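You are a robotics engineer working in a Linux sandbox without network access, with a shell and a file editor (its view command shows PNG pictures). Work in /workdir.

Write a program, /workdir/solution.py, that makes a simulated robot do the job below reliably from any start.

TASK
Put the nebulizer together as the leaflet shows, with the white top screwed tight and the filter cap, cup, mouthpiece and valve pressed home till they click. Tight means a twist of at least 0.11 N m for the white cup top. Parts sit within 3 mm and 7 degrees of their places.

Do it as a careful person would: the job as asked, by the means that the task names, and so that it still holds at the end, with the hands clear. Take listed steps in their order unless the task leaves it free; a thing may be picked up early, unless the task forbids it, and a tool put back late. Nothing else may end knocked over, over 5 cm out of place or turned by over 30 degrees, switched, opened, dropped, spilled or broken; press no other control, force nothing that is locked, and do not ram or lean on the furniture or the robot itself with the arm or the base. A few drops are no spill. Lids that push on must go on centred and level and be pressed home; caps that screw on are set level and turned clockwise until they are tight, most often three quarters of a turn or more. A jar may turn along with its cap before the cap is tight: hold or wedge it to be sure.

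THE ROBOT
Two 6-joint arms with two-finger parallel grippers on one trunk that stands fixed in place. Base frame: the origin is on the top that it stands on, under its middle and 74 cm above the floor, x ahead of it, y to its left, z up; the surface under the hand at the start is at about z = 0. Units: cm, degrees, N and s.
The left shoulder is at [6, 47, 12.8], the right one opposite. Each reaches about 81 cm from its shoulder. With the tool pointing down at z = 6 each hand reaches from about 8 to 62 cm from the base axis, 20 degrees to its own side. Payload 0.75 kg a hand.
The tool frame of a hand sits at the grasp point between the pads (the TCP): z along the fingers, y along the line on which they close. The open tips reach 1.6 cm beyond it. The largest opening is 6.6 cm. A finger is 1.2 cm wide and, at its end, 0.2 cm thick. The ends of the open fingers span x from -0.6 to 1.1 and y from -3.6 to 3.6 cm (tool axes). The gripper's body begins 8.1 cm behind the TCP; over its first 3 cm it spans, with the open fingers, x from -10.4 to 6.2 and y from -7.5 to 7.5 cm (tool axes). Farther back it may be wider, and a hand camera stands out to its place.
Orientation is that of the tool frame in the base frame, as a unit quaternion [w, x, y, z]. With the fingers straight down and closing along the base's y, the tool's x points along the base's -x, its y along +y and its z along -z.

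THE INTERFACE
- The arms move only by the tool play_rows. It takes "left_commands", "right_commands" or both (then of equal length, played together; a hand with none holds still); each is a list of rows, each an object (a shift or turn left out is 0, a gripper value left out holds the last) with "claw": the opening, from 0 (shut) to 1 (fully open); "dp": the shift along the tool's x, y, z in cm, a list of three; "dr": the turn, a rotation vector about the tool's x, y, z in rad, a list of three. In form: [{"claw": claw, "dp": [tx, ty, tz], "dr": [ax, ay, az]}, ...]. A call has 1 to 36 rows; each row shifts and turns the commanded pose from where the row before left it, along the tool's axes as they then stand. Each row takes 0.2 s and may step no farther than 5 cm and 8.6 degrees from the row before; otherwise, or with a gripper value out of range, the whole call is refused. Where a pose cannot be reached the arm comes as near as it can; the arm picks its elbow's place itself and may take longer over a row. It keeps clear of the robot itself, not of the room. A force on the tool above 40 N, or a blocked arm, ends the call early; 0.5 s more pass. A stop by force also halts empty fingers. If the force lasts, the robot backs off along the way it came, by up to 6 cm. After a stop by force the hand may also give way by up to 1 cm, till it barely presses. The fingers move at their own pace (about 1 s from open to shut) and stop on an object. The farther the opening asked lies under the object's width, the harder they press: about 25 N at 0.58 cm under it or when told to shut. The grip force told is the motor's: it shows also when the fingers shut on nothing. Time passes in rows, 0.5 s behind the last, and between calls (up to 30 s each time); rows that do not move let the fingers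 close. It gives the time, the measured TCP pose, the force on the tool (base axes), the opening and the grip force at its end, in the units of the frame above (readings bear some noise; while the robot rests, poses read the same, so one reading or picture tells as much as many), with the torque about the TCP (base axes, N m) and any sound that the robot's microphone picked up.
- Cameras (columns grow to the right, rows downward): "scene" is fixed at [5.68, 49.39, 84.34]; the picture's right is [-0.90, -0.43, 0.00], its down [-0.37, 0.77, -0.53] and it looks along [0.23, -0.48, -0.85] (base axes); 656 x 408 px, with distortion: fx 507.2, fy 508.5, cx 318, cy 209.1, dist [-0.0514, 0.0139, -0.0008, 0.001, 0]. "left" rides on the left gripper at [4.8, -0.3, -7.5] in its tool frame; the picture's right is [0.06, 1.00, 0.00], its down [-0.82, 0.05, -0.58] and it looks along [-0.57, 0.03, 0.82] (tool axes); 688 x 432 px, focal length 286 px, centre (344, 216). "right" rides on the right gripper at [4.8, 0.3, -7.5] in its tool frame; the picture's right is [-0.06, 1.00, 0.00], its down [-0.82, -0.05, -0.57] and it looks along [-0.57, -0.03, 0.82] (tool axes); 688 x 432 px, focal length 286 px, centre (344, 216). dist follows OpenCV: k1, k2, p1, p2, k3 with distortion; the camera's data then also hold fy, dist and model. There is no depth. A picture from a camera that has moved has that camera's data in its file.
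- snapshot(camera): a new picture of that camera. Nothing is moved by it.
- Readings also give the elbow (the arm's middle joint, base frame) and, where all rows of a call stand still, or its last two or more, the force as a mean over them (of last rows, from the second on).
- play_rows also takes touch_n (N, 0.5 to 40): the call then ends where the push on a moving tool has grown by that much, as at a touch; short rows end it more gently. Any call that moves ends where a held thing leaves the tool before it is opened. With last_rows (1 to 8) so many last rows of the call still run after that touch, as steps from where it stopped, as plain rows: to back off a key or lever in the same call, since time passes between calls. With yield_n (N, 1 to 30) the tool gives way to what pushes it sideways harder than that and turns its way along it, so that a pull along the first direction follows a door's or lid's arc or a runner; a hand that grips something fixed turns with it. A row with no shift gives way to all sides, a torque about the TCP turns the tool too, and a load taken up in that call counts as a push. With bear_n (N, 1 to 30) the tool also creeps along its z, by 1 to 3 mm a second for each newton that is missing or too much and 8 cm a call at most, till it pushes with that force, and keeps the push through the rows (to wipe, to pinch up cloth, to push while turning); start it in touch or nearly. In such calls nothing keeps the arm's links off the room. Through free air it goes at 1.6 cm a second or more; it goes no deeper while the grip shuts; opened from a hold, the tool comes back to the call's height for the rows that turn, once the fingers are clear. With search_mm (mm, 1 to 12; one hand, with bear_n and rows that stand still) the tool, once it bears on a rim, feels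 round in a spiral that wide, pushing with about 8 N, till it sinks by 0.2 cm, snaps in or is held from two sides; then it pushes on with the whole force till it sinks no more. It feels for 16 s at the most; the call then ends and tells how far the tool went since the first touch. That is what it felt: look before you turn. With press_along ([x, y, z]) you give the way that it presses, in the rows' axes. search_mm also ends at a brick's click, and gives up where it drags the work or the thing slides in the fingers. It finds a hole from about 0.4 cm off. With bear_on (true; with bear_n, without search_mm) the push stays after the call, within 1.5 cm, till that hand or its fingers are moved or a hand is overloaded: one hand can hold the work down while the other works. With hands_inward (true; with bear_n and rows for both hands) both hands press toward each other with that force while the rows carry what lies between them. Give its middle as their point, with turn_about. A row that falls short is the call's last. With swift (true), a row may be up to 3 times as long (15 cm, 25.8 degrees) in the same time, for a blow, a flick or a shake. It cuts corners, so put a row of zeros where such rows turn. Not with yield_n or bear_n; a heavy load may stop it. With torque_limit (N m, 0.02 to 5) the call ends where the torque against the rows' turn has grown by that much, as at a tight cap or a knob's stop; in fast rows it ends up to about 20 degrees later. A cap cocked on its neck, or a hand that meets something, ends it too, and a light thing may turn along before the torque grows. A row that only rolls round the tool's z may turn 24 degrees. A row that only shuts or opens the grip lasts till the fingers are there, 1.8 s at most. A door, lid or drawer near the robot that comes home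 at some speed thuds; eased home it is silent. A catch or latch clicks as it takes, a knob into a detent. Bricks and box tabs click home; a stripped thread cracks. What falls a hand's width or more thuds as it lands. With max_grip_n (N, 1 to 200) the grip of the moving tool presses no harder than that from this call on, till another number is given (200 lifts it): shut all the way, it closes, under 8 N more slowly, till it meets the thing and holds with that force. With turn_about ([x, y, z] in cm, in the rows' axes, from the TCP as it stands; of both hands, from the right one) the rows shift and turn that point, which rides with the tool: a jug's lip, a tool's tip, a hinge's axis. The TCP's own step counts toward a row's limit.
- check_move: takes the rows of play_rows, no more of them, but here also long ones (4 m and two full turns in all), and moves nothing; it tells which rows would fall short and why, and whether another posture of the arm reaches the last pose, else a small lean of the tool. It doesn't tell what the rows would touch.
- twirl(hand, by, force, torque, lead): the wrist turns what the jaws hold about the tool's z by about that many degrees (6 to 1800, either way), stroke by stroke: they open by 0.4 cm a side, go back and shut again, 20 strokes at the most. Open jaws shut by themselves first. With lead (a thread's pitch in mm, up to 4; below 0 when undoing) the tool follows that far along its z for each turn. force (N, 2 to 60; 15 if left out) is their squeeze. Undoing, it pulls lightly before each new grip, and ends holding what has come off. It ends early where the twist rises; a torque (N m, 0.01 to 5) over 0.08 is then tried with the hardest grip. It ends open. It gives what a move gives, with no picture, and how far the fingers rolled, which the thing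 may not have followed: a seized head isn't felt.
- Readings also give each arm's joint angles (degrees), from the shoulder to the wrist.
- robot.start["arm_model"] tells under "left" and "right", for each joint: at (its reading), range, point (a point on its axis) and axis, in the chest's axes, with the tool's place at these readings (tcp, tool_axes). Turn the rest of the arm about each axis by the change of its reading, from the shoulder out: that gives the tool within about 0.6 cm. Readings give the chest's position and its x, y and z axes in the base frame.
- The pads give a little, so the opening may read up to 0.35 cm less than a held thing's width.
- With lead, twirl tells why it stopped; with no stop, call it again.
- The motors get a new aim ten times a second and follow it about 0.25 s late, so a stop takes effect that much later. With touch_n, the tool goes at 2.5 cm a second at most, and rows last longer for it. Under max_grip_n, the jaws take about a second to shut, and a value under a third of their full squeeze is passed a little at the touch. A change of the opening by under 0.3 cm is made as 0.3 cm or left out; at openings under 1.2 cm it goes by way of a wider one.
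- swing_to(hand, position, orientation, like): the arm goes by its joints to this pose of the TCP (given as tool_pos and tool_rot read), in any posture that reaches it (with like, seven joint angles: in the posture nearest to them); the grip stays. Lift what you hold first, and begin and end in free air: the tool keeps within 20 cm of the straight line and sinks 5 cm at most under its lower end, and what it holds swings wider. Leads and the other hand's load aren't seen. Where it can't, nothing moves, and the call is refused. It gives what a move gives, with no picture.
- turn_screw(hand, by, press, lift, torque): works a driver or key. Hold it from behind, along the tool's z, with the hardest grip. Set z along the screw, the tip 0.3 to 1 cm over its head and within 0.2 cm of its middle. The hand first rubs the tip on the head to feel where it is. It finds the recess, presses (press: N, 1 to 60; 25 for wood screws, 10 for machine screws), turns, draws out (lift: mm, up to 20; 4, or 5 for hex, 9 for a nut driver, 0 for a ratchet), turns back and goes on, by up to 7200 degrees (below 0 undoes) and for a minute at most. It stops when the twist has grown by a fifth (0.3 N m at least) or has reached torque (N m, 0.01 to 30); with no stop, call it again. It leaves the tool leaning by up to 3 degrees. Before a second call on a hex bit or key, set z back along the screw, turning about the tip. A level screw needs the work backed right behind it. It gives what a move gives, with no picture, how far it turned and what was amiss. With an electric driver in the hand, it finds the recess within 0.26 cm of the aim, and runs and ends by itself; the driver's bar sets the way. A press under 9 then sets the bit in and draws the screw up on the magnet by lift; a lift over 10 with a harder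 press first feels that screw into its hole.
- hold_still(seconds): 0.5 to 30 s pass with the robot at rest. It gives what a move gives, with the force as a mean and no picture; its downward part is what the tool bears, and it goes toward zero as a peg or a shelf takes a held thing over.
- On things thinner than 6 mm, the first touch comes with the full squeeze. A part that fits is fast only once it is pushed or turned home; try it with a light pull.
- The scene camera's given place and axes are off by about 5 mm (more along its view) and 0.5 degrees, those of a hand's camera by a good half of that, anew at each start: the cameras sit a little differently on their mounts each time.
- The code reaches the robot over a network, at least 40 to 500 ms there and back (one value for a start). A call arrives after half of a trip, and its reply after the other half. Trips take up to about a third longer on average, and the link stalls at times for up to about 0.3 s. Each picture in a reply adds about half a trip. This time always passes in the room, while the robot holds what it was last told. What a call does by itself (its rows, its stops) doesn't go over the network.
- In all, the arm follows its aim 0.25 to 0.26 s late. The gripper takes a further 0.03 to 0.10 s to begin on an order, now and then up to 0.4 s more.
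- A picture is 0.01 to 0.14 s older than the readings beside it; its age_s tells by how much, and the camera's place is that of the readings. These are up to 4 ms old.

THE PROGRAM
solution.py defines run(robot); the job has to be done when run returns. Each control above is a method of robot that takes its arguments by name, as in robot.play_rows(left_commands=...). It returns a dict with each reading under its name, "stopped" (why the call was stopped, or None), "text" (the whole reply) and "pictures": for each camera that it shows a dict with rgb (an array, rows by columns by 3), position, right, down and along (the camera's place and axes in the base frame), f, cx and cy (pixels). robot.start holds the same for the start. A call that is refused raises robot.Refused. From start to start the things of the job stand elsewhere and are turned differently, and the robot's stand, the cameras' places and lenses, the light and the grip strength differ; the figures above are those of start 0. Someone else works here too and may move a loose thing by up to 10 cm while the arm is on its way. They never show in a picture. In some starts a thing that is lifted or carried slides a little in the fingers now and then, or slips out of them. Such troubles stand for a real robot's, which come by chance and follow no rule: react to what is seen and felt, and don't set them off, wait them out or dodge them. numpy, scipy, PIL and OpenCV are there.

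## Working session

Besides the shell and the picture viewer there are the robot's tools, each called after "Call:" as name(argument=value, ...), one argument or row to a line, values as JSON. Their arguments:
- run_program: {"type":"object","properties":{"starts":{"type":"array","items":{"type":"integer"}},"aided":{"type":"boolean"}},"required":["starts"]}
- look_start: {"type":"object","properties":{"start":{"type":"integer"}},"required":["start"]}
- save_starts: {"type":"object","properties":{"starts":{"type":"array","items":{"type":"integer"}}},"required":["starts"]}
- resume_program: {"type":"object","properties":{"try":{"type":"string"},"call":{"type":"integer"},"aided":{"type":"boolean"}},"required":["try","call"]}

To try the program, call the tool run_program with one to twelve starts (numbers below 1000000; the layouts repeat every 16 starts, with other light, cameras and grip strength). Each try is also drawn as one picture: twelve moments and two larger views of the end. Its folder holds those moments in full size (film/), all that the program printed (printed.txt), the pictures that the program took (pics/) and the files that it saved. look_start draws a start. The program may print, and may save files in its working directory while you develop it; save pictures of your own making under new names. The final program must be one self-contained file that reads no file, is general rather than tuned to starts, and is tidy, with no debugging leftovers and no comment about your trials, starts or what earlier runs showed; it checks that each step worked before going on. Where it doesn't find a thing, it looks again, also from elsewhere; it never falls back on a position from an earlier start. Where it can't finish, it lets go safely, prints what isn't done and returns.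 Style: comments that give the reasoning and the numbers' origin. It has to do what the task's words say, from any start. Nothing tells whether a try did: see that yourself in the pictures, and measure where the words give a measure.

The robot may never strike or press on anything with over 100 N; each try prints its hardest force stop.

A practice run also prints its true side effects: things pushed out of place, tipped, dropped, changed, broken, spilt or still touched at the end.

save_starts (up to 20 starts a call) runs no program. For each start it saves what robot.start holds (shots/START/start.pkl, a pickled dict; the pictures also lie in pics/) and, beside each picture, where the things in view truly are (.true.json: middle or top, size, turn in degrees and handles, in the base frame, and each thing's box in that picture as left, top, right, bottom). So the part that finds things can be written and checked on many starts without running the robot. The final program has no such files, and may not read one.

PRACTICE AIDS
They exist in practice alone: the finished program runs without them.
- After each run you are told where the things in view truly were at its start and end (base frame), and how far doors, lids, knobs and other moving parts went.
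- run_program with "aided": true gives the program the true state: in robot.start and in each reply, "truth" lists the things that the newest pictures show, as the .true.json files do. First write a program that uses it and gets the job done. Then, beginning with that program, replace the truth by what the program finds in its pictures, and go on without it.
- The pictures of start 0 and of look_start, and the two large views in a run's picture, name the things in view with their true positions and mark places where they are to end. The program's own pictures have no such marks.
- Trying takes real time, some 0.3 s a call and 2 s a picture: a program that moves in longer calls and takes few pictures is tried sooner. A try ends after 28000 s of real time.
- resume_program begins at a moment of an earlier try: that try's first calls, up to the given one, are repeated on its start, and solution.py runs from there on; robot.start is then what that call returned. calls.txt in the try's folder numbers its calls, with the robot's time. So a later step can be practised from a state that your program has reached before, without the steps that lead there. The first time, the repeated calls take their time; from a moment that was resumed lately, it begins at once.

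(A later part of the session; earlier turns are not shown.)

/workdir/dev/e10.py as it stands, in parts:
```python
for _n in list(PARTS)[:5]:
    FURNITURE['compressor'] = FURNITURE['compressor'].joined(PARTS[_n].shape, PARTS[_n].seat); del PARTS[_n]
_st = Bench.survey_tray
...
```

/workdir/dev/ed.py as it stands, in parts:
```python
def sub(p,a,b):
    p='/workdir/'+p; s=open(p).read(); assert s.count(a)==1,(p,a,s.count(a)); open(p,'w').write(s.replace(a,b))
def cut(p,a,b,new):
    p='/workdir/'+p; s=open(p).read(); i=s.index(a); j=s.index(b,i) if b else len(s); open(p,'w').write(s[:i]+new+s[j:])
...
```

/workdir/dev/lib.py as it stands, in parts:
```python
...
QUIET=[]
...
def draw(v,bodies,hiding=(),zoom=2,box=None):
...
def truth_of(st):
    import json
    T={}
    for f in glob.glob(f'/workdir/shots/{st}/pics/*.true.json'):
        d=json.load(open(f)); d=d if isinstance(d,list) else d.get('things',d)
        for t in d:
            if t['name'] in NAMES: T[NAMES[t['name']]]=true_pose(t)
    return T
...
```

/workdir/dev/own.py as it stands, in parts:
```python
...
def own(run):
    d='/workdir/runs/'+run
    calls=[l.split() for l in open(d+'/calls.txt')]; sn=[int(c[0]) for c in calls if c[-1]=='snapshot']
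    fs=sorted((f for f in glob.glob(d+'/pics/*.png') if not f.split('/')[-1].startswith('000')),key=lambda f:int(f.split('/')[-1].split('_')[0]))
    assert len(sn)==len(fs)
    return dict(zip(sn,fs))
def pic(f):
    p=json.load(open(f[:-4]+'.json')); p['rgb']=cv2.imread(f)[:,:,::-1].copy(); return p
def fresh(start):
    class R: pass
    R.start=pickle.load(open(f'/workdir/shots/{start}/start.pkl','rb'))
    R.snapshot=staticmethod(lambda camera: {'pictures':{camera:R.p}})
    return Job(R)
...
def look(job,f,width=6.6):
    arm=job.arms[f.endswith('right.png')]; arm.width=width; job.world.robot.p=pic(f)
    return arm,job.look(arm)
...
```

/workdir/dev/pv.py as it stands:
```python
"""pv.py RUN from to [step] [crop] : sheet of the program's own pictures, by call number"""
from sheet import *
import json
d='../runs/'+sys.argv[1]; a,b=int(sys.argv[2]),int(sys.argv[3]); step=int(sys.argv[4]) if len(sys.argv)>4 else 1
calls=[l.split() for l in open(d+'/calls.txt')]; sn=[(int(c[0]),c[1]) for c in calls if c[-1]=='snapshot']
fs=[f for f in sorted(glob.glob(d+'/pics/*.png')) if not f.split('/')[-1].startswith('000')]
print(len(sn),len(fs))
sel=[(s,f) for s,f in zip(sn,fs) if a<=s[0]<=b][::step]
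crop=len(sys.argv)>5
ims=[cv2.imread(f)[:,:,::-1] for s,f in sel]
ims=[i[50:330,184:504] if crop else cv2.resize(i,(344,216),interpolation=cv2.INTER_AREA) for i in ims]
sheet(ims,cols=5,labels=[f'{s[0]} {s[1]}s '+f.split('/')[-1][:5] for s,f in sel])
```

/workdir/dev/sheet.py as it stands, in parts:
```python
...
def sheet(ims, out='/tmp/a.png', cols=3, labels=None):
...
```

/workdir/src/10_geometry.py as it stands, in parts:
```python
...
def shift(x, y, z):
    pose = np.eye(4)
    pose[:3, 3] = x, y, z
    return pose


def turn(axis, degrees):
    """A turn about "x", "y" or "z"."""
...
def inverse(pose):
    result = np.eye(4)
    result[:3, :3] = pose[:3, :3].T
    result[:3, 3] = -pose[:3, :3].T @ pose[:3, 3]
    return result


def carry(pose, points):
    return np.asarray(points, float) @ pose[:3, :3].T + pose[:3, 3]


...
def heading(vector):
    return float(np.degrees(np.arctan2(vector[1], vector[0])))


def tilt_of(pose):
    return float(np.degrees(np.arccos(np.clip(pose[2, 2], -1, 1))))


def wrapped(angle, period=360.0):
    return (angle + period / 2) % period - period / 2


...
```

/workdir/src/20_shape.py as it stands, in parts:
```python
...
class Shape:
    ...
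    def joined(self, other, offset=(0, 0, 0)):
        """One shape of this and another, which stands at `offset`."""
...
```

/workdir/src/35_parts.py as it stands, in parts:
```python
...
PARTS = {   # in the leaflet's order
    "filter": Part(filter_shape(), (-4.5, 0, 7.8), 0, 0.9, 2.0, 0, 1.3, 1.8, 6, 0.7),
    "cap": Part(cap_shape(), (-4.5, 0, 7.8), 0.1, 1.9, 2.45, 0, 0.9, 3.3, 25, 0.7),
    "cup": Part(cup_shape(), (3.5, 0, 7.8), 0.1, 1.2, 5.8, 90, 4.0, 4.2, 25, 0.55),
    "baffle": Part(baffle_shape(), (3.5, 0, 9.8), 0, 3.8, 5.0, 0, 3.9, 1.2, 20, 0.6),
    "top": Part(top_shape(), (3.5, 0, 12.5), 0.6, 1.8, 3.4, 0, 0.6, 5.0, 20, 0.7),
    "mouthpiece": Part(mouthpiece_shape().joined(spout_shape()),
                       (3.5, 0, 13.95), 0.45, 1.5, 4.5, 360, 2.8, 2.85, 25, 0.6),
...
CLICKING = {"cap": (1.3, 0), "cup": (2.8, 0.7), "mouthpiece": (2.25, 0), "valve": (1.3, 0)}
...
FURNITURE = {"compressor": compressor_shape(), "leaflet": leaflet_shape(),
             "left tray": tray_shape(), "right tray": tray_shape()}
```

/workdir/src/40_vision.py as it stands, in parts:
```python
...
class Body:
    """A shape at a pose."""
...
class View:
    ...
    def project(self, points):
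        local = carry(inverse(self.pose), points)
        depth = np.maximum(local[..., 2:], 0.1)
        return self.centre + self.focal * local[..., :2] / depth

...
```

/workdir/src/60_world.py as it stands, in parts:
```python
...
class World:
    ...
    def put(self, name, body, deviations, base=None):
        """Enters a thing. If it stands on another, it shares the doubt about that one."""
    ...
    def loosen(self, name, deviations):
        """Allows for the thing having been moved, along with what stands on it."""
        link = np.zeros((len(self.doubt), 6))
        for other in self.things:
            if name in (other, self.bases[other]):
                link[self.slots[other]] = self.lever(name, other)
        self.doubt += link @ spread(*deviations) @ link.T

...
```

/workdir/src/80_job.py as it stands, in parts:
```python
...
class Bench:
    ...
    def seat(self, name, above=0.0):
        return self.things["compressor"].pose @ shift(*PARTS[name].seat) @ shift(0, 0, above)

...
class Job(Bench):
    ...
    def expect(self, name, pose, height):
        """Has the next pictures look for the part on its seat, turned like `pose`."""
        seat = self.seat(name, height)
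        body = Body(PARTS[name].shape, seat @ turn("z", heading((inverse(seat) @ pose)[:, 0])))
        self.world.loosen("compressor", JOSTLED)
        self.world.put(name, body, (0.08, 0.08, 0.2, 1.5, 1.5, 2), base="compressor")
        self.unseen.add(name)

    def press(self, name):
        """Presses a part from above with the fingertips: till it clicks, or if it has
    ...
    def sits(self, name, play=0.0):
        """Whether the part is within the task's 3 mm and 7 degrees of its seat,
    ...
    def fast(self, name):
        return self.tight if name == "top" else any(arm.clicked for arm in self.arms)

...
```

```bash
cd /workdir/dev; cat > u1.py <<'E'
from own import *
run='040_start239'; P=own(run); job=fresh(239); T=truth_of(239); W=job.world
QUIET.append(1)
for n,k in (('compressor','compressor'),('left tray','trayL'),('right tray','trayR')):
    p=T[k].copy(); p[2,3]=0
    W.put(n,Body(FURNITURE[n],p),(.1,.1,.02,.05,.05,1))
for n in PARTS:
    if n in T: W.put(n,Body(PARTS[n].shape,T[n]),(.1,.1,.05,.05,.05,1))
for i in sorted(P):
    if i<22: look(job,P[i])
for n in list(PARTS)[:6]: job.things.pop(n,None)
for n in list(PARTS)[:5]: job.furniture['compressor']=job.furniture['compressor'].joined(PARTS[n].shape,PARTS[n].seat)
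W.put('compressor',Body(job.furniture['compressor'],shift(39.5,-6.5,0)@turn('z',-107)),(.2,.2,.03,.05,.05,1))
QUIET.clear()
for i,w in ((372,2.8),(374,2.8),(376,2.8),(382,2.8),(401,2.8)): look(job,P[i],w)
job.expect('mouthpiece',job.seat('mouthpiece'),0)
ims=[];lab=[]
for i in [403,405,408,410,412,416,418,420,424,426,428]:
    if i>405: W.loosen('mouthpiece',(0.1,0.1,0.2,1,1,2))
    arm,v=look(job,P[i],4.45 if i<=405 else 6.6); job.sits('mouthpiece')
    c=v.project(carry(job.things['mouthpiece'].pose,(0,0,0))); c=np.clip(c,(100,100),(588,332))
    ims.append(draw(v,[job.things['mouthpiece'],job.things['compressor']],zoom=2,box=(c[0]-100,c[1]-100,c[0]+100,c[1]+100))[:398,:398]); lab.append(str(i))
sheet(ims,cols=4,labels=lab)
E
python3 u1.py
```

```text
   look right compr=0.78 left =1.00 right=1.00
   look right compr=0.71 left =1.00 right=1.00
   look right compr=0.59 left =1.00 right=1.00
   look right compr=0.64 left =1.00 right=1.00
   look right compr=0.70 left =1.00 right=1.00
   look right compr=0.89 left =1.00 right=1.00 mouth=0.76
   off mouthpiece [-0.02 -0.02 -0.38] 1.3 0.2
   look right compr=0.90 left =1.00 right=1.00 mouth=0.75
   off mouthpiece [-0.02 -0.03 -0.41] 1.1 0.1
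   look right compr=0.77 left =1.00 right=1.00 mouth=0.83
   off mouthpiece [-0.04 -0.02 -0.34] 1.5 -0.4
   look right compr=0.87 left =0.85 mouth=0.74
   off mouthpiece [-0.03 -0.13 -0.27] 1.7 -1.0
   look right compr=0.83 left =0.94 mouth=0.79
   off mouthpiece [ 0.06 -0.12 -0.29] 2.3 -0.2
   look right compr=0.80 left =1.00 right=1.00 mouth=0.99
   off mouthpiece [ 0.04 -0.06 -0.34] 2.4 -0.9
   look right compr=0.90 left =0.86 mouth=0.78
   off mouthpiece [ 0.06 -0.13 -0.27] 2.7 -1.5
   look right compr=0.87 left =0.97 mouth=0.79
   off mouthpiece [ 0.09 -0.09 -0.28] 2.7 -0.4
   look right compr=0.83 left =1.00 right=1.00 mouth=0.93
   off mouthpiece [ 0.02 -0.05 -0.37] 2.3 -0.8
   look right compr=0.90 left =0.82 mouth=0.84
   off mouthpiece [ 0.02 -0.14 -0.3 ] 2.5 -1.7
   look right compr=0.84 left =0.97 mouth=0.83
   off mouthpiece [ 0.06 -0.1  -0.32] 2.5 -0.3
```

View /tmp/a.png

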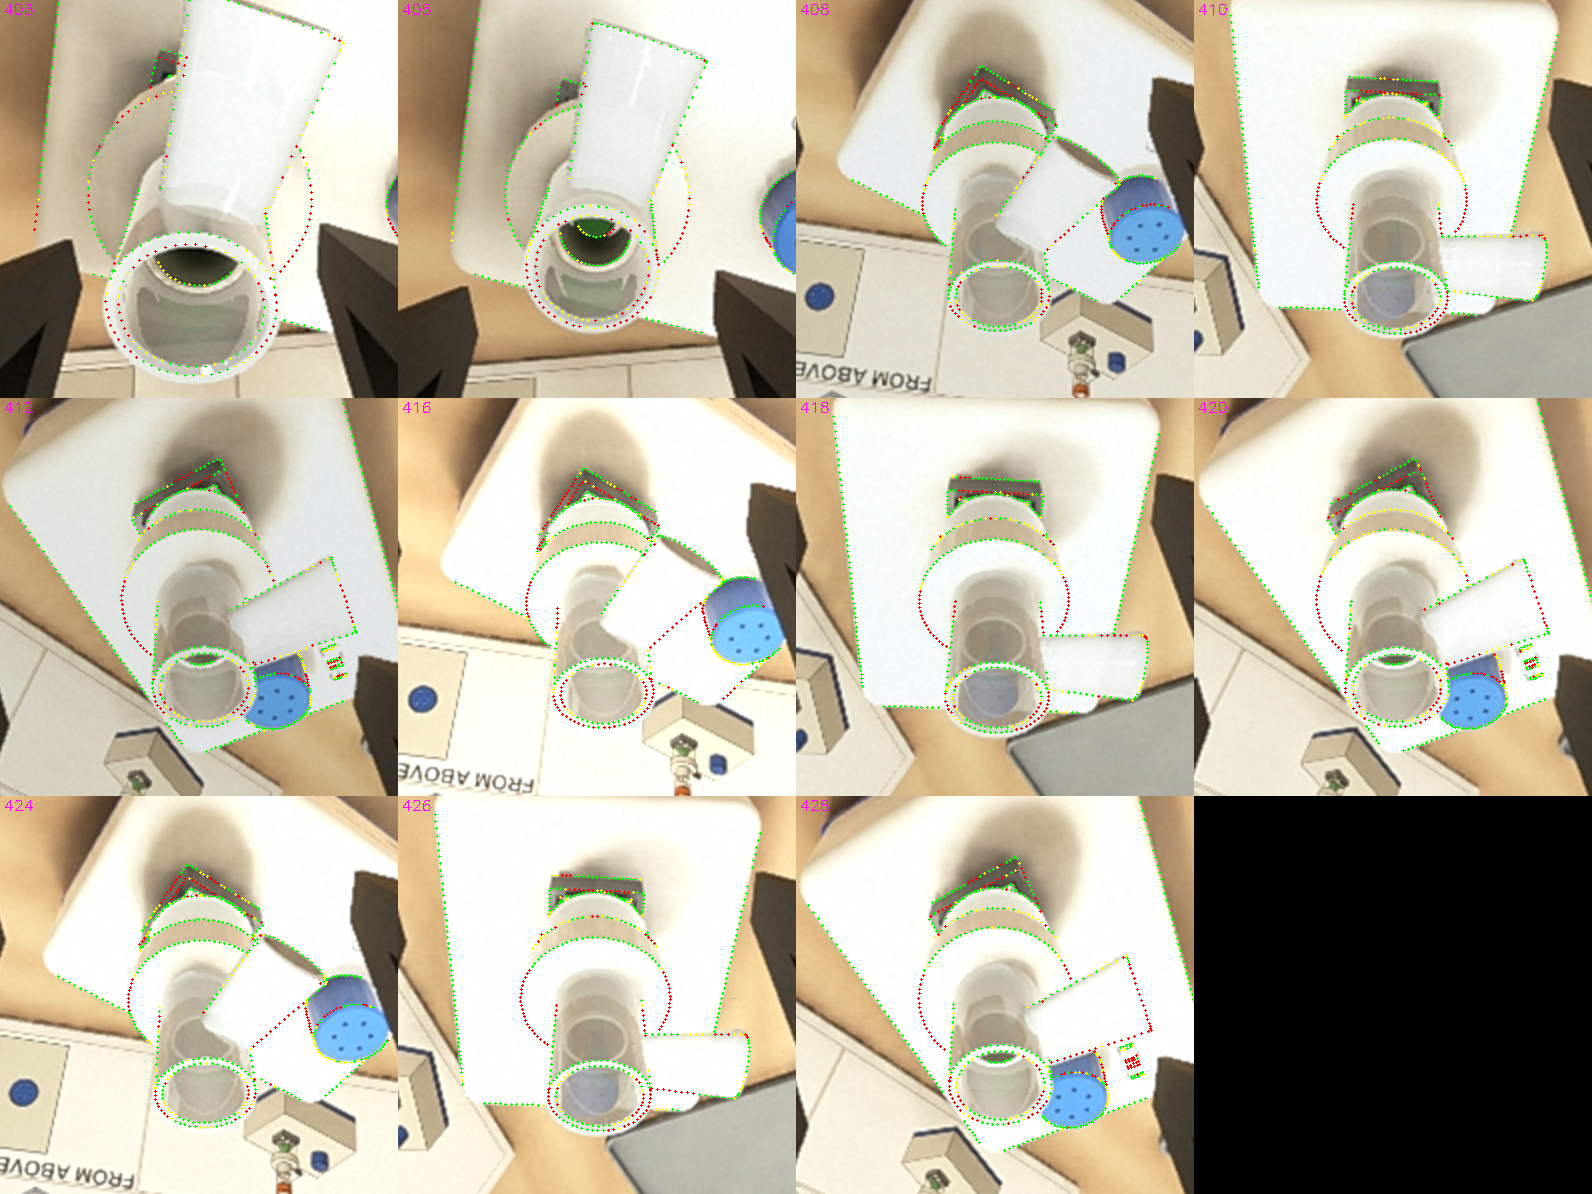

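```bash
cd /workdir/dev; python3 pv.py 040_start234 0 700 6; cp /tmp/a.png /tmp/b.png; head -5 ../runs/040_start237/calls.txt; cat ../runs/040_start237/printed.txt; python3 pv.py 040_start237 20 700 4
```

```text
186 186
1 5.0 s play_rows
2 8.5 s play_rows
3 8.6 s snapshot
4 11.4 s play_rows
5 11.4 s snapshot
The nebulizer is put together.
142 142
```

View /tmp/b.png

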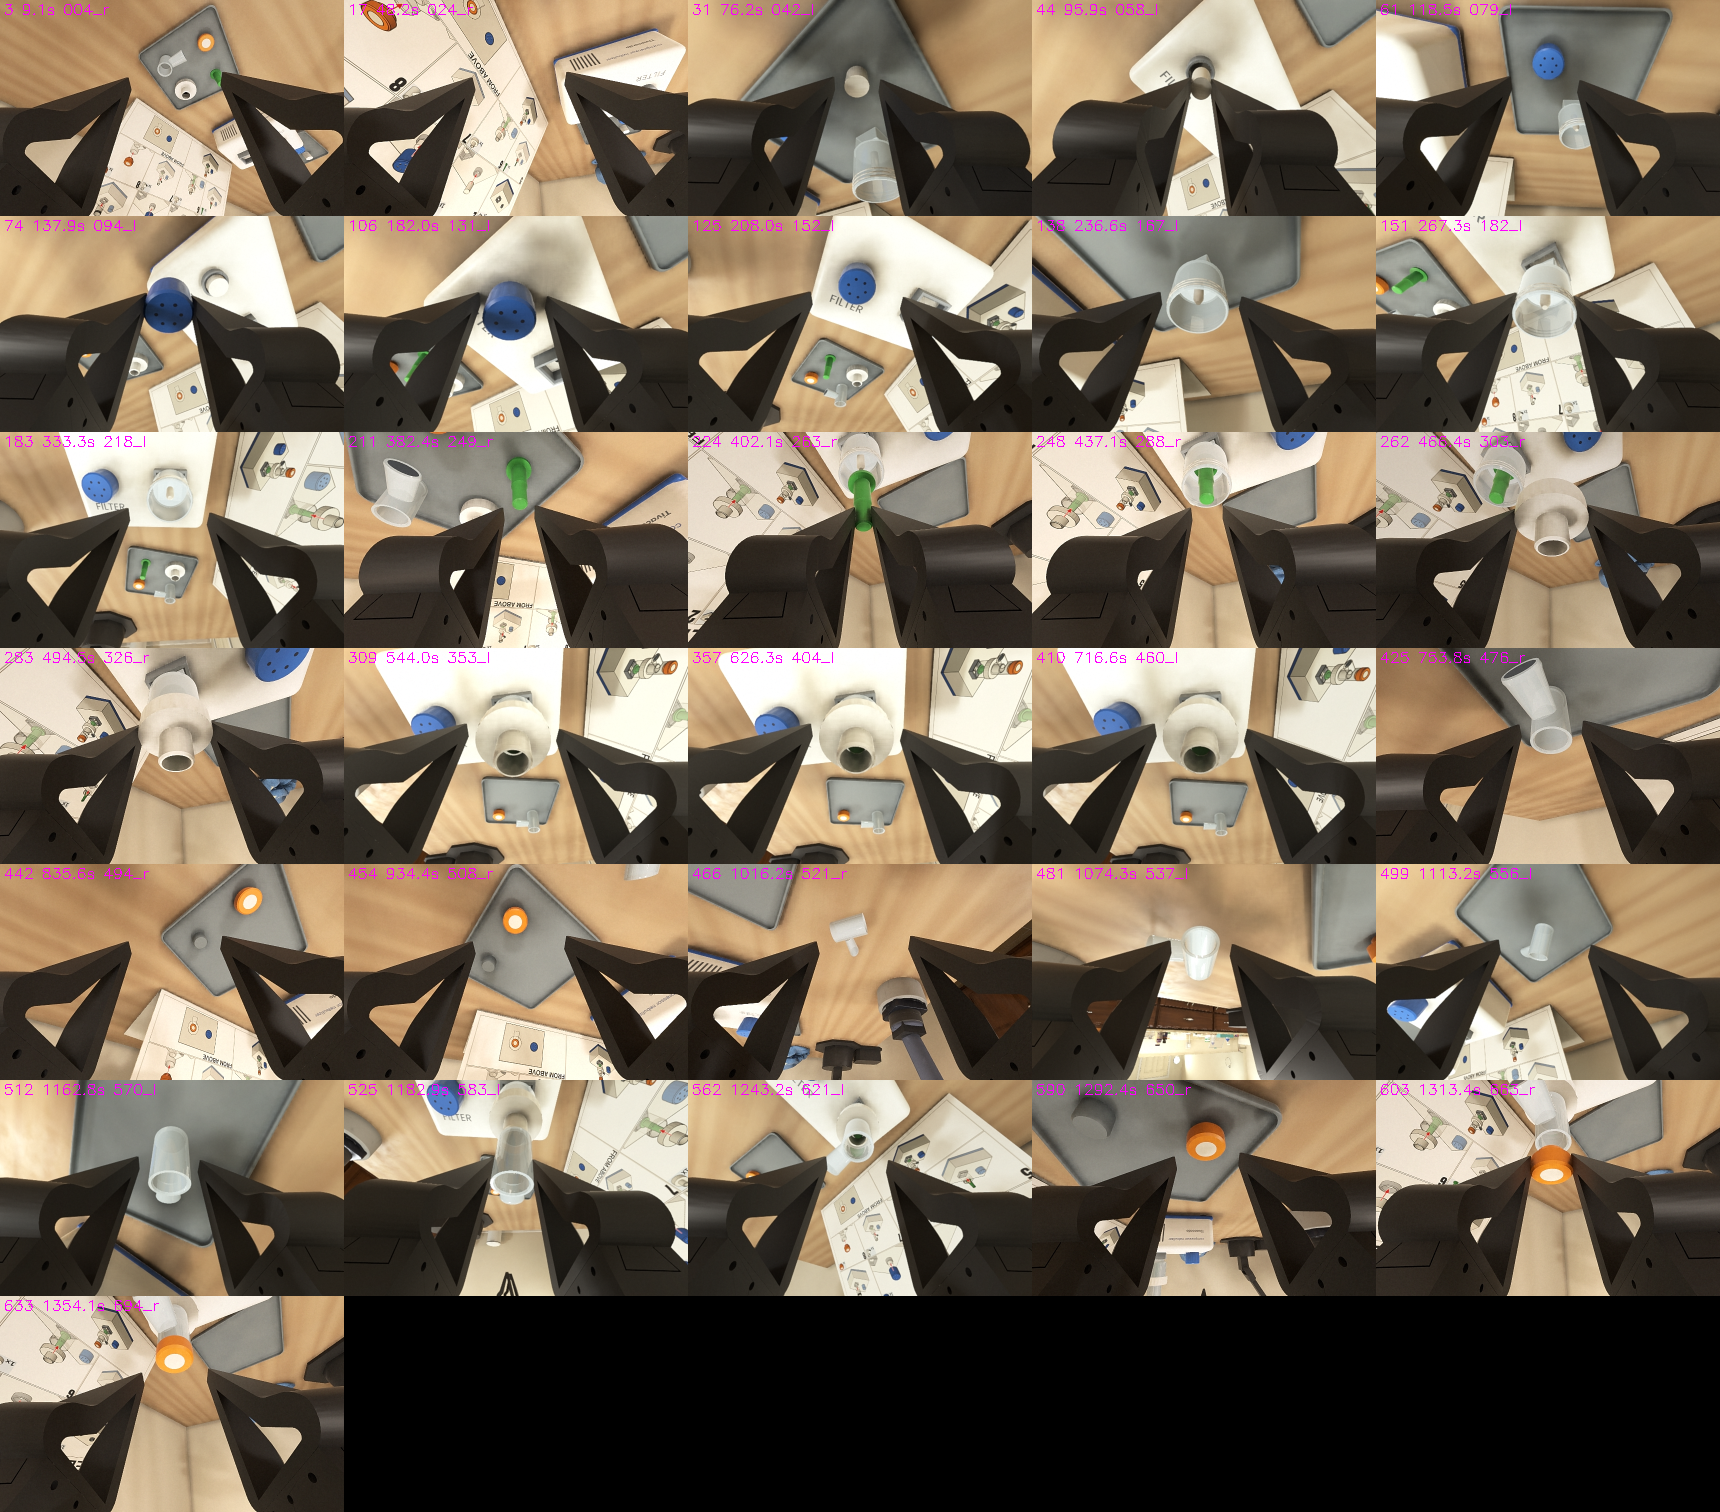

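```bash
cd /workdir/dev; cp /tmp/a.png /tmp/c.png; sed -n 418,445p ../runs/040_start234/calls.txt | tr '\n' ';'; python3 - <<'E'
from own import *
ims=[];lab=[]
for run,a,b in (('040_start234',425,440),):
    P=own(run)
    for i in P:
        if a<=i<=b:
            p=pic(P[i]); ims.append(p['rgb']); lab.append(str(i)); print(i,p['position'],p['along'])
sheet(ims,cols=3,labels=lab)
E
```

```text
418 746.6 s play_rows;419 747.7 s play_rows;420 749.5 s play_rows;421 749.8 s snapshot;422 751.4 s play_rows;423 751.7 s snapshot;424 753.5 s play_rows;425 753.8 s snapshot;426 755.2 s play_rows;427 755.5 s snapshot;428 757.6 s play_rows;429 759.9 s play_rows;430 760.1 s snapshot;431 763.6 s play_rows;432 765.2 s play_rows;433 766.5 s play_rows;434 773.0 s play_rows;435 775.4 s play_rows;436 775.7 s snapshot;437 804.0 s play_rows;438 804.3 s snapshot;439 808.2 s play_rows;440 808.5 s snapshot;441 835.4 s play_rows;442 835.6 s snapshot;443 861.1 s play_rows;444 861.3 s snapshot;445 866.0 s play_rows;425 [26.89, -21.14, 10.89] [0.5874, -0.5526, -0.5913]
427 [26.86, -21.15, 10.28] [0.5895, -0.5501, -0.5915]
430 [26.78, -21.23, 13.01] [0.5875, -0.5509, -0.5928]
436 [27.26, -29.86, 21.07] [0.4269, 0.3599, -0.8296]
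438 [19.82, -26.69, 23.35] [0.5262, 0.1778, -0.8316]
440 [25.73, -25.49, 21.27] [0.5443, -0.0199, -0.8387]
```

View /tmp/a.png

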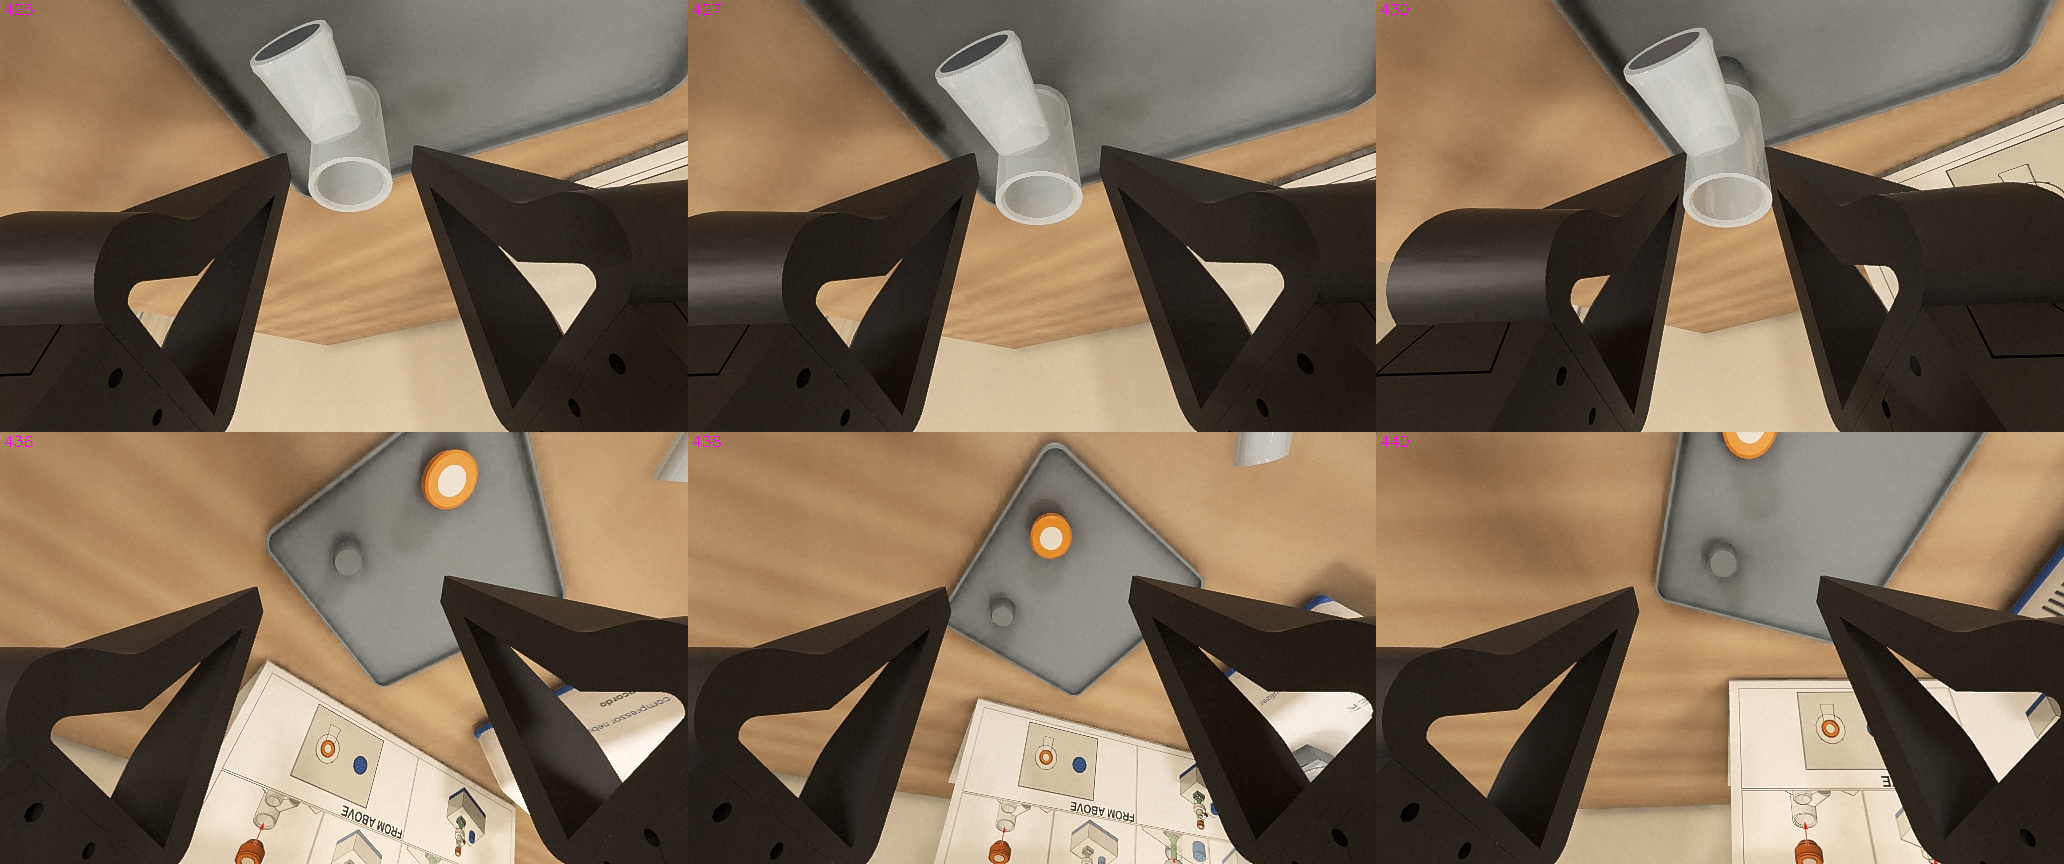

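View /tmp/c.png

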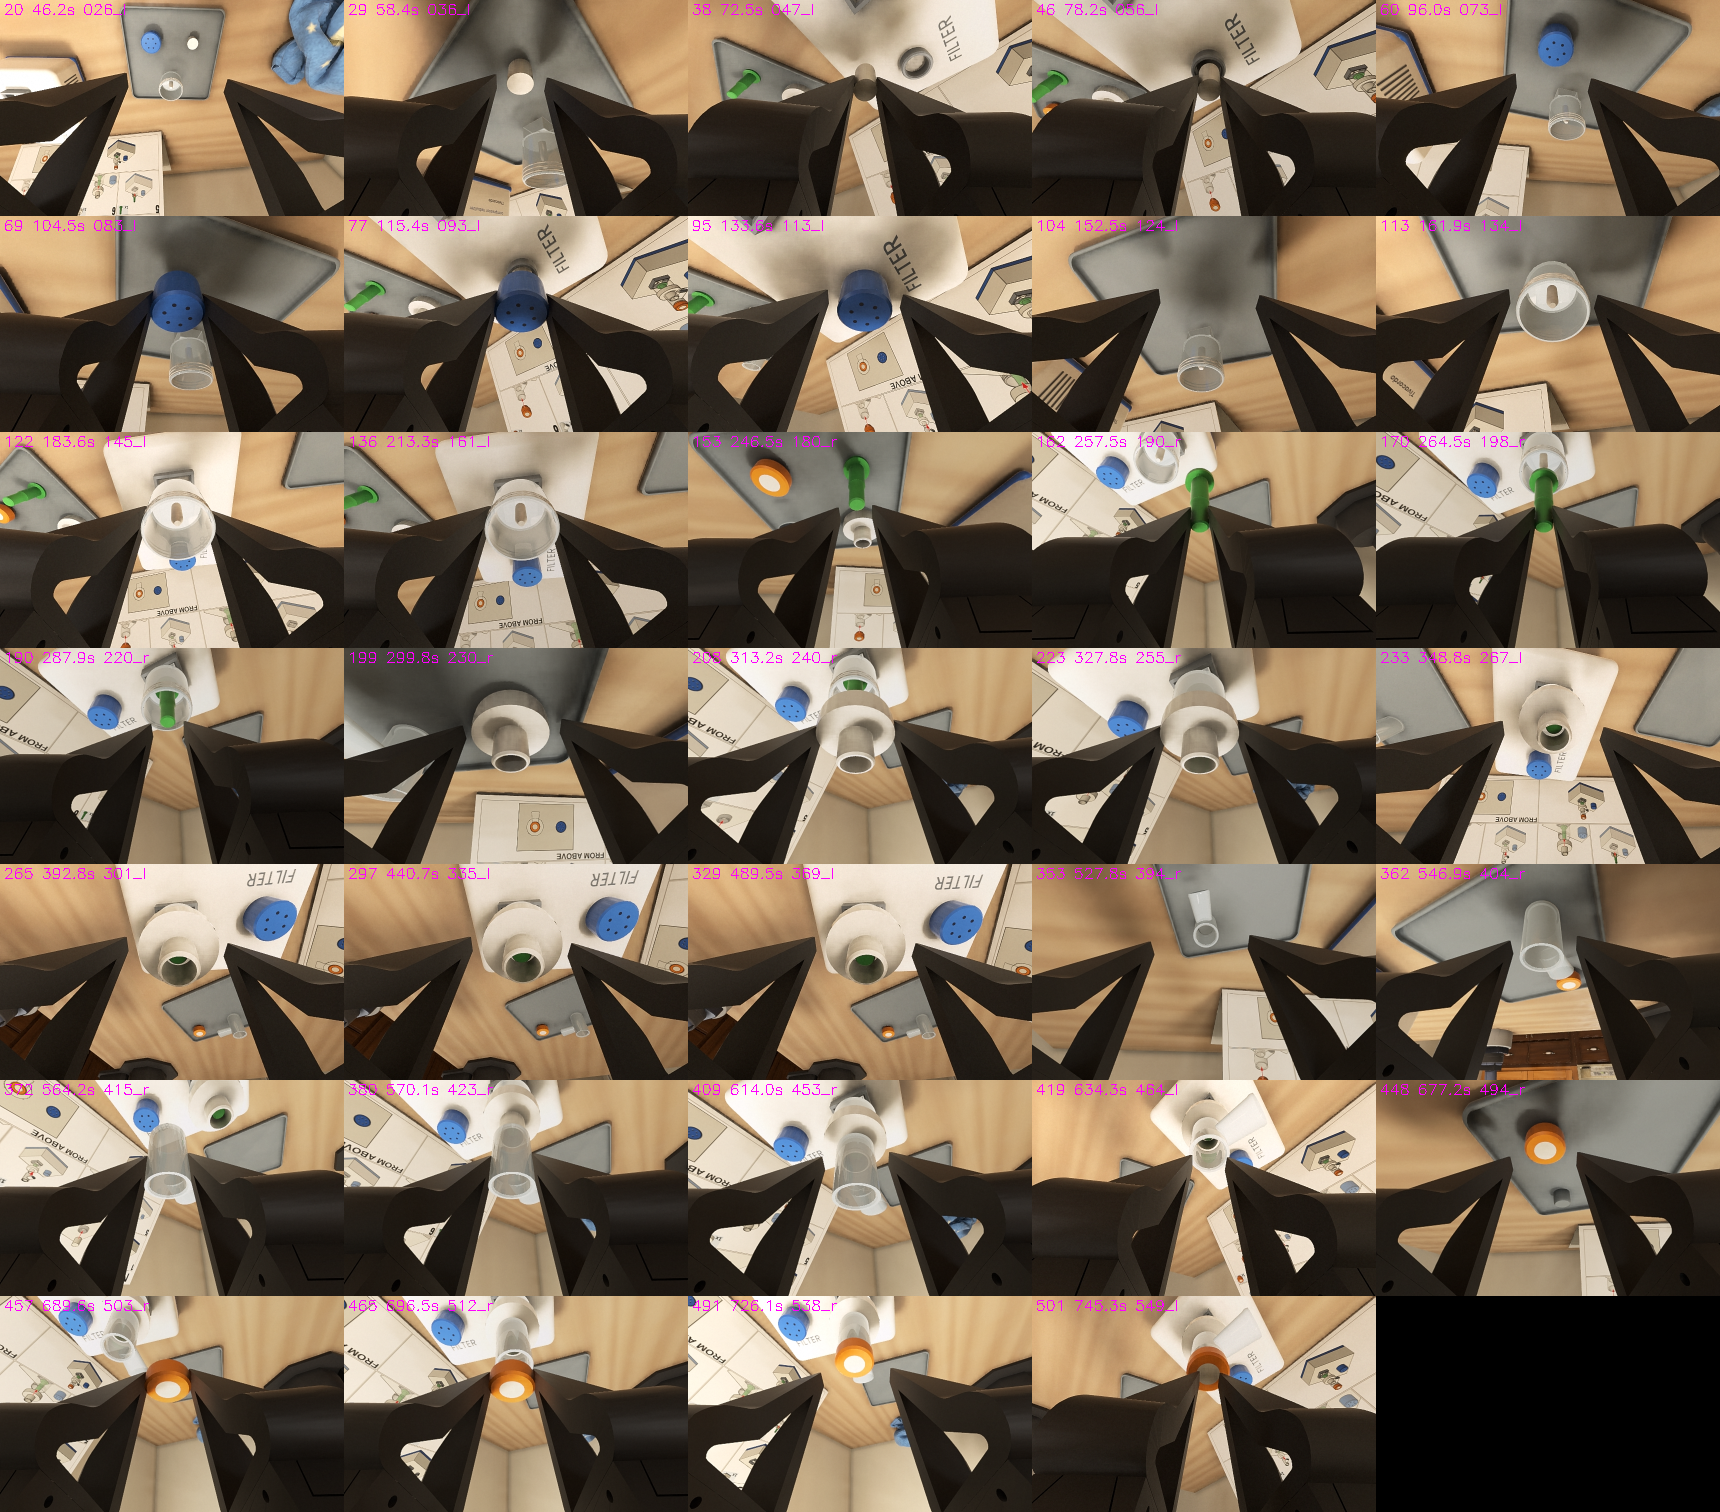

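```bash
cd /workdir; sed -n 125,190p src/50_arm.py; grep -l "passed its limit" runs/0[2-3]*/log.txt | while read f; do echo $f; grep -B3 -A1 "passed its limit" $f | cut -c1-130; done | head -80
```

```text
    def true_camera(self, errors):
        return self.true_tool(self.joints, errors) @ nudged(self.mount, errors[self.MOUNT])

    @property
    def tool(self):
        return self.true_tool(self.joints, self.errors)

    def joints_for(self, tool):
        """The joint readings at which the tool truly has this pose."""
        read = tool
        for _ in range(3):
            read = nudged(read, step_between(self.true_tool(self.unchain(read), self.errors), tool))
        return self.unchain(read)

    def can_hold(self, joints, bend=25, spare=5):
        """Whether the joints are in range with `spare` degrees to go, and the elbow and the
        wrist bent enough to move the tool in any direction. Near full stretch the readings
        also err irregularly."""
        lowest, highest = self.limits.T
        return bool(np.all((joints - spare > lowest) & (joints + spare < highest))
                    and min(joints[2] - self.crank, joints[4]) > bend)

    def read(self, reply):
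        w, x, y, z = reply[self.side + "_tool_rot"]
        tool = shift(*reply[self.side + "_tool_pos"])
        tool[:3, :3] = Rotation.from_quat([x, y, z, w]).as_matrix()
        self.joints = self.unchain(tool)
        self.width = reply[self.side + "_width"]
        self.reply = reply

    def play(self, rows, **options):
        try:
            self.read(self.robot.play_rows(**{self.side + "_commands": rows}, **options))
        except self.robot.Refused as refusal:
            raise Trouble(f"the robot refused a move ({refusal})") from refusal
        sounds = self.reply.get("heard") or ""
        self.clicked = (self.clicked or "snap" in sounds) and "pop" not in sounds
        return self.reply["stopped"]

    def send(self, aims, rest=1):
        """Moves the command through these joint angles. Returns why it stopped, if it did."""
        rows = []
        for aim in aims:
            step = step_between(np.eye(4), inverse(self.chain(self.aim)[0]) @ self.chain(aim)[0])
            count = step_count(step, 4.5, 8)   # a row may step 5 cm and 8.6 degrees
            poses = [nudged(np.eye(4), step * k / count) for k in range(count + 1)]
            for here, there in zip(poses, poses[1:]):
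                row = step_between(np.eye(4), inverse(here) @ there)
                rows.append({"dp": row[:3].tolist(), "dr": np.radians(row[3:]).tolist()})
            self.aim = aim
        rows += [{}] * rest
        for first in range(0, len(rows), 36):
            stopped = self.play(rows[first:first + 36])
            if stopped:   # the robot then takes the measured pose as its command
                self.aim, self.lag = self.joints, np.zeros(6)
                break
        if self.load and (self.width < 0.5 * PARTS[self.load.name].width
                          or "left the tool" in (stopped or "")):
            name, self.load = self.load.name, None
            raise Trouble(f"the {name} slipped out of the fingers")
        return stopped

    def follow(self, path, free=True, push=0):
        """Takes the joints along a path, bearing down with `push` N. The command leads each
        joint by its friction. In free air, where the joints came to rest tells where the
        command stands, which the robot does not report."""
runs/023_start24/log.txt
[95]    miss [ 0.32 -0.34  1.66 -2.67 -2.21 -1.63]
[96]    nudged? left tray 0.46 1.0
[96]    look left left =1.00 filte=0.78 cap=0.98
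[97]      # play_rows ['stopped in row 3 (left hand): the force on the tool passed its limit at 41 N (the readings are from after 
[97] TROUBLE the left hand met something
runs/024_start57/log.txt
[192]    push [-0.    0.08  0.01] 23.9 [11.74, -16.57, 21.65] 3.99
[193]    push [-0.02  0.14 -0.  ] 27.2 [15.28, -19.85, 25.83] 3.99
[194]    push [-0.04  0.16  0.  ] 29.6 [12.72, -17.05, 26.08] 3.99
[195]      # play_rows ['stopped in row 3 (left hand): the force on the tool passed its limit at 40 N (the readings are from after
[196]    pushed [-0.05  0.25 -0.1  -0.07 -0.31  0.02]
runs/039_start183/log.txt
[157]    wide track 0.15 0.7 0.87 [ 0.09 -0.    0.72 -0.02 12.1  -0.01]
[157]    wide track 0.2 0.87 0.91 [ 0.64 -0.02  1.07  0.02 29.82  0.04]
[157]    track 0.87 [ 0.09 -0.    0.72 -0.02 12.1  -0.01] w 3.2 23.8
[160]      # play_rows ['stopped in row 4 (left hand): the force on the tool passed its limit at 40 N (the readings are from after
[160] TROUBLE the left hand met something
```

```bash
cd /workdir/dev; cat ed.py; ls ../shots | tr '\n' ' '; sed -n 545,625p ../src/80_job.py
```

```text
def sub(p,a,b):
    p='/workdir/'+p; s=open(p).read(); assert s.count(a)==1,(p,a,s.count(a)); open(p,'w').write(s.replace(a,b))
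def cut(p,a,b,new):
    p='/workdir/'+p; s=open(p).read(); i=s.index(a); j=s.index(b,i) if b else len(s); open(p,'w').write(s[:i]+new+s[j:])
G,S,M,T,V,A,W,P,J=('src/'+n+'.py' for n in '10_geometry 20_shape 30_models 35_parts 40_vision 50_arm 60_world 70_plan 80_job'.split())
0 1 10 100 101 102 103 104 105 106 107 108 109 11 110 111 112 113 114 115 116 117 118 119 12 120 121 122 123 124 125 126 127 128 129 13 130 131 132 133 134 135 136 137 138 139 14 140 141 142 143 144 145 146 147 148 149 15 150 151 152 153 154 155 156 157 158 159 160 161 162 163 164 165 166 167 168 169 170 171 172 173 174 175 176 177 178 179 2 209 210 219 234 237 239 3 4 5 6 7 8 9         """By how much the last torques exceed those of the first two strokes, which are
        little but the wrist's friction."""
        return np.mean(self.twists[-count:]) - np.median(self.twists[:18]) if self.twists else 0

    def sits(self, name, play=0.0):
        """Whether the part is within the task's 3 mm and 7 degrees of its seat,
        or no more than `play` above that."""
        off, period = inverse(self.seat(name)) @ self.things[name].pose, PARTS[name].period
        log('   off', name, off[:3, 3], round(tilt_of(off), 1), round(heading(off[:, 0]), 1))  #DEV
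        off[2, 3] -= np.clip(off[2, 3], 0, play)
        return (name not in self.missed and np.linalg.norm(off[:3, 3]) < 0.3 and tilt_of(off) < 7
                and (not period or abs(wrapped(heading(off[:, 0]), period)) < 7))

    def fast(self, name):
        return self.tight if name == "top" else any(arm.clicked for arm in self.arms)

    def find_missed(self, name):
        """Finds what the work on this part needs, and what else may have got in its way."""
        for other in [*FURNITURE, *PARTS]:
            needed = other in (name, "compressor")
            if other in self.missed and (needed or not (other in self.sought or self.holder())):
                if not self.find(other, self.missed[other]) and needed:
                    raise Hopeless(f"the {other} was not found")

    def fit(self, name):
        """One attempt to bring a part home from wherever it is."""
        part = PARTS[name]
        play = 1.5 * part.proud
        self.find_missed(name)
        if not (self.holder() or self.fast(name) or self.sits(name, play) or self.bring(name)):
            self.stand_up(name)
            return
        arm = self.holder()
        # A part that was refused five times cannot lie in the fingers as it seems to.
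        if arm and (arm.load.refusals == 5 or not self.can_place(arm)):
            self.set_down(arm)
            return
        if arm and not self.place(arm):
            return
        if not self.fast(name):
            self.confirm(name, play)
            if name == "top":
                self.screw()
            if name in CLICKING:
                self.press(name)
        elif name == "valve":   # it and the mouthpiece can click while still a little cocked
            self.press(name)
        self.confirm(name)
        del self.things[name]
        self.furniture["compressor"] = self.furniture["compressor"].joined(part.shape, part.seat)
        self.things["compressor"].shape = self.furniture["compressor"]
        self.fitted.append(name)
        self.sought -= set(self.things)
        for arm in self.arms:
            arm.clicked = False

    def confirm(self, name, play=0.0):
        """Makes sure that the part sits; heights show best in slanting pictures.
        A click or a rising twist vouches for a part that is hard to make out."""
        for aside in (-30, 30, 0, None):
            if self.sits(name, play) and (self.fast(name) or name not in self.unseen):
                return
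            if aside is not None:
                self.world.loosen(name, (0.1, 0.1, 0.2, 1, 1, 2))
                self.look_at(self.things[name].pose[:3, 3], 19, slant=abs(aside) + 5, aside=aside)
                report(self, name)  #DEV
        if name in self.unseen:
            self.miss(name)
        raise Trouble(f"the {name} does not sit right")

    def recover(self, name):
        """After a mishap: eases off, frees the fingers, and notes a part that has fallen."""
        for arm in set(self.arms) - self.parked:
            with suppress(Trouble):
                arm.relax()
                if arm.load and arm.clicked:   # lifting it now would lift the compressor
                    self.expect(name, arm.tool @ arm.load.pose, 0)
                    self.release(arm)
            if not arm.load:
                arm.jaws(min(arm.width + 0.6, WIDEST))
            if not (name in self.things or self.holder()):
```

Call:
save_starts(
  starts=[238,232],
)

```text
shots/238: start.pkl, pics/000_scene.true.json, pics/000_right.true.json, pics/000_left.true.json
shots/232: start.pkl, pics/000_scene.true.json, pics/000_right.true.json, pics/000_left.true.json
```

```bash
cd /workdir/dev; python3 - <<'E'
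from ed import *
cut(J,'    def sits(self','    def fast(self','''    def sits(self, name, play=0.0):
        """Whether the part's middle is within the task's 3 mm and 7 degrees of its place,
        or no more than `play` above that."""
        part = PARTS[name]
        middle = shift(0, 0, part.height / 2)
        off = inverse(self.seat(name) @ middle) @ self.things[name].pose @ middle
        log('   off', name, off[:3, 3], round(tilt_of(off), 1), round(heading(off[:, 0]), 1))  #DEV
        # No part gets below its stop. It only seems so if a fit mixes up a rim's two edges.
        off[2, 3] -= np.clip(off[2, 3], -0.5, play)
        return (name not in self.missed and np.linalg.norm(off[:3, 3]) < 0.3 and tilt_of(off) < 7
                and (not part.period or abs(wrapped(heading(off[:, 0]), part.period)) < 7))

''')
sub(J,'''            if aside is not None:
                self.world.loosen(name, (0.1, 0.1, 0.2, 1, 1, 2))
''','''            if aside is not None:
                if self.fast(name):   # begin afresh, lest one bad fit lead to the next
                    self.expect(name, self.things[name].pose, 0)
                else:
                    self.world.loosen(name, (0.1, 0.1, 0.2, 1, 1, 2))
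''')
sub(J,'''        elif name == "valve":   # it and the mouthpiece can click while still a little cocked
            self.press(name)
''','''        elif name == "valve" or (name in CLICKING and not self.sits(name)):
            self.press(name)   # the valve and the mouthpiece can click while still a little cocked
''')
E
python3 pv.py 040_start238 380 530 1 c; grep -h -A14 "pushed" ../runs/02[4-9]_*/log.txt ../runs/03*_*/log.txt | grep "off mouthpiece" | awk '{print $NF}' | sort -n | tr '\n' ' '
```

```text
141 141
-4.4 -3.2 -2.8 -2.3 -2.0 -1.6 -1.5 -1.5 -1.3 -1.0 -0.9 -0.7 -0.6 -0.6 -0.3 -0.3 0.0 0.3 0.5 0.5 0.6 0.6 0.9 0.9 1.0 1.1 1.2 1.3 1.5 1.6 1.6 3.2 5.5 
```

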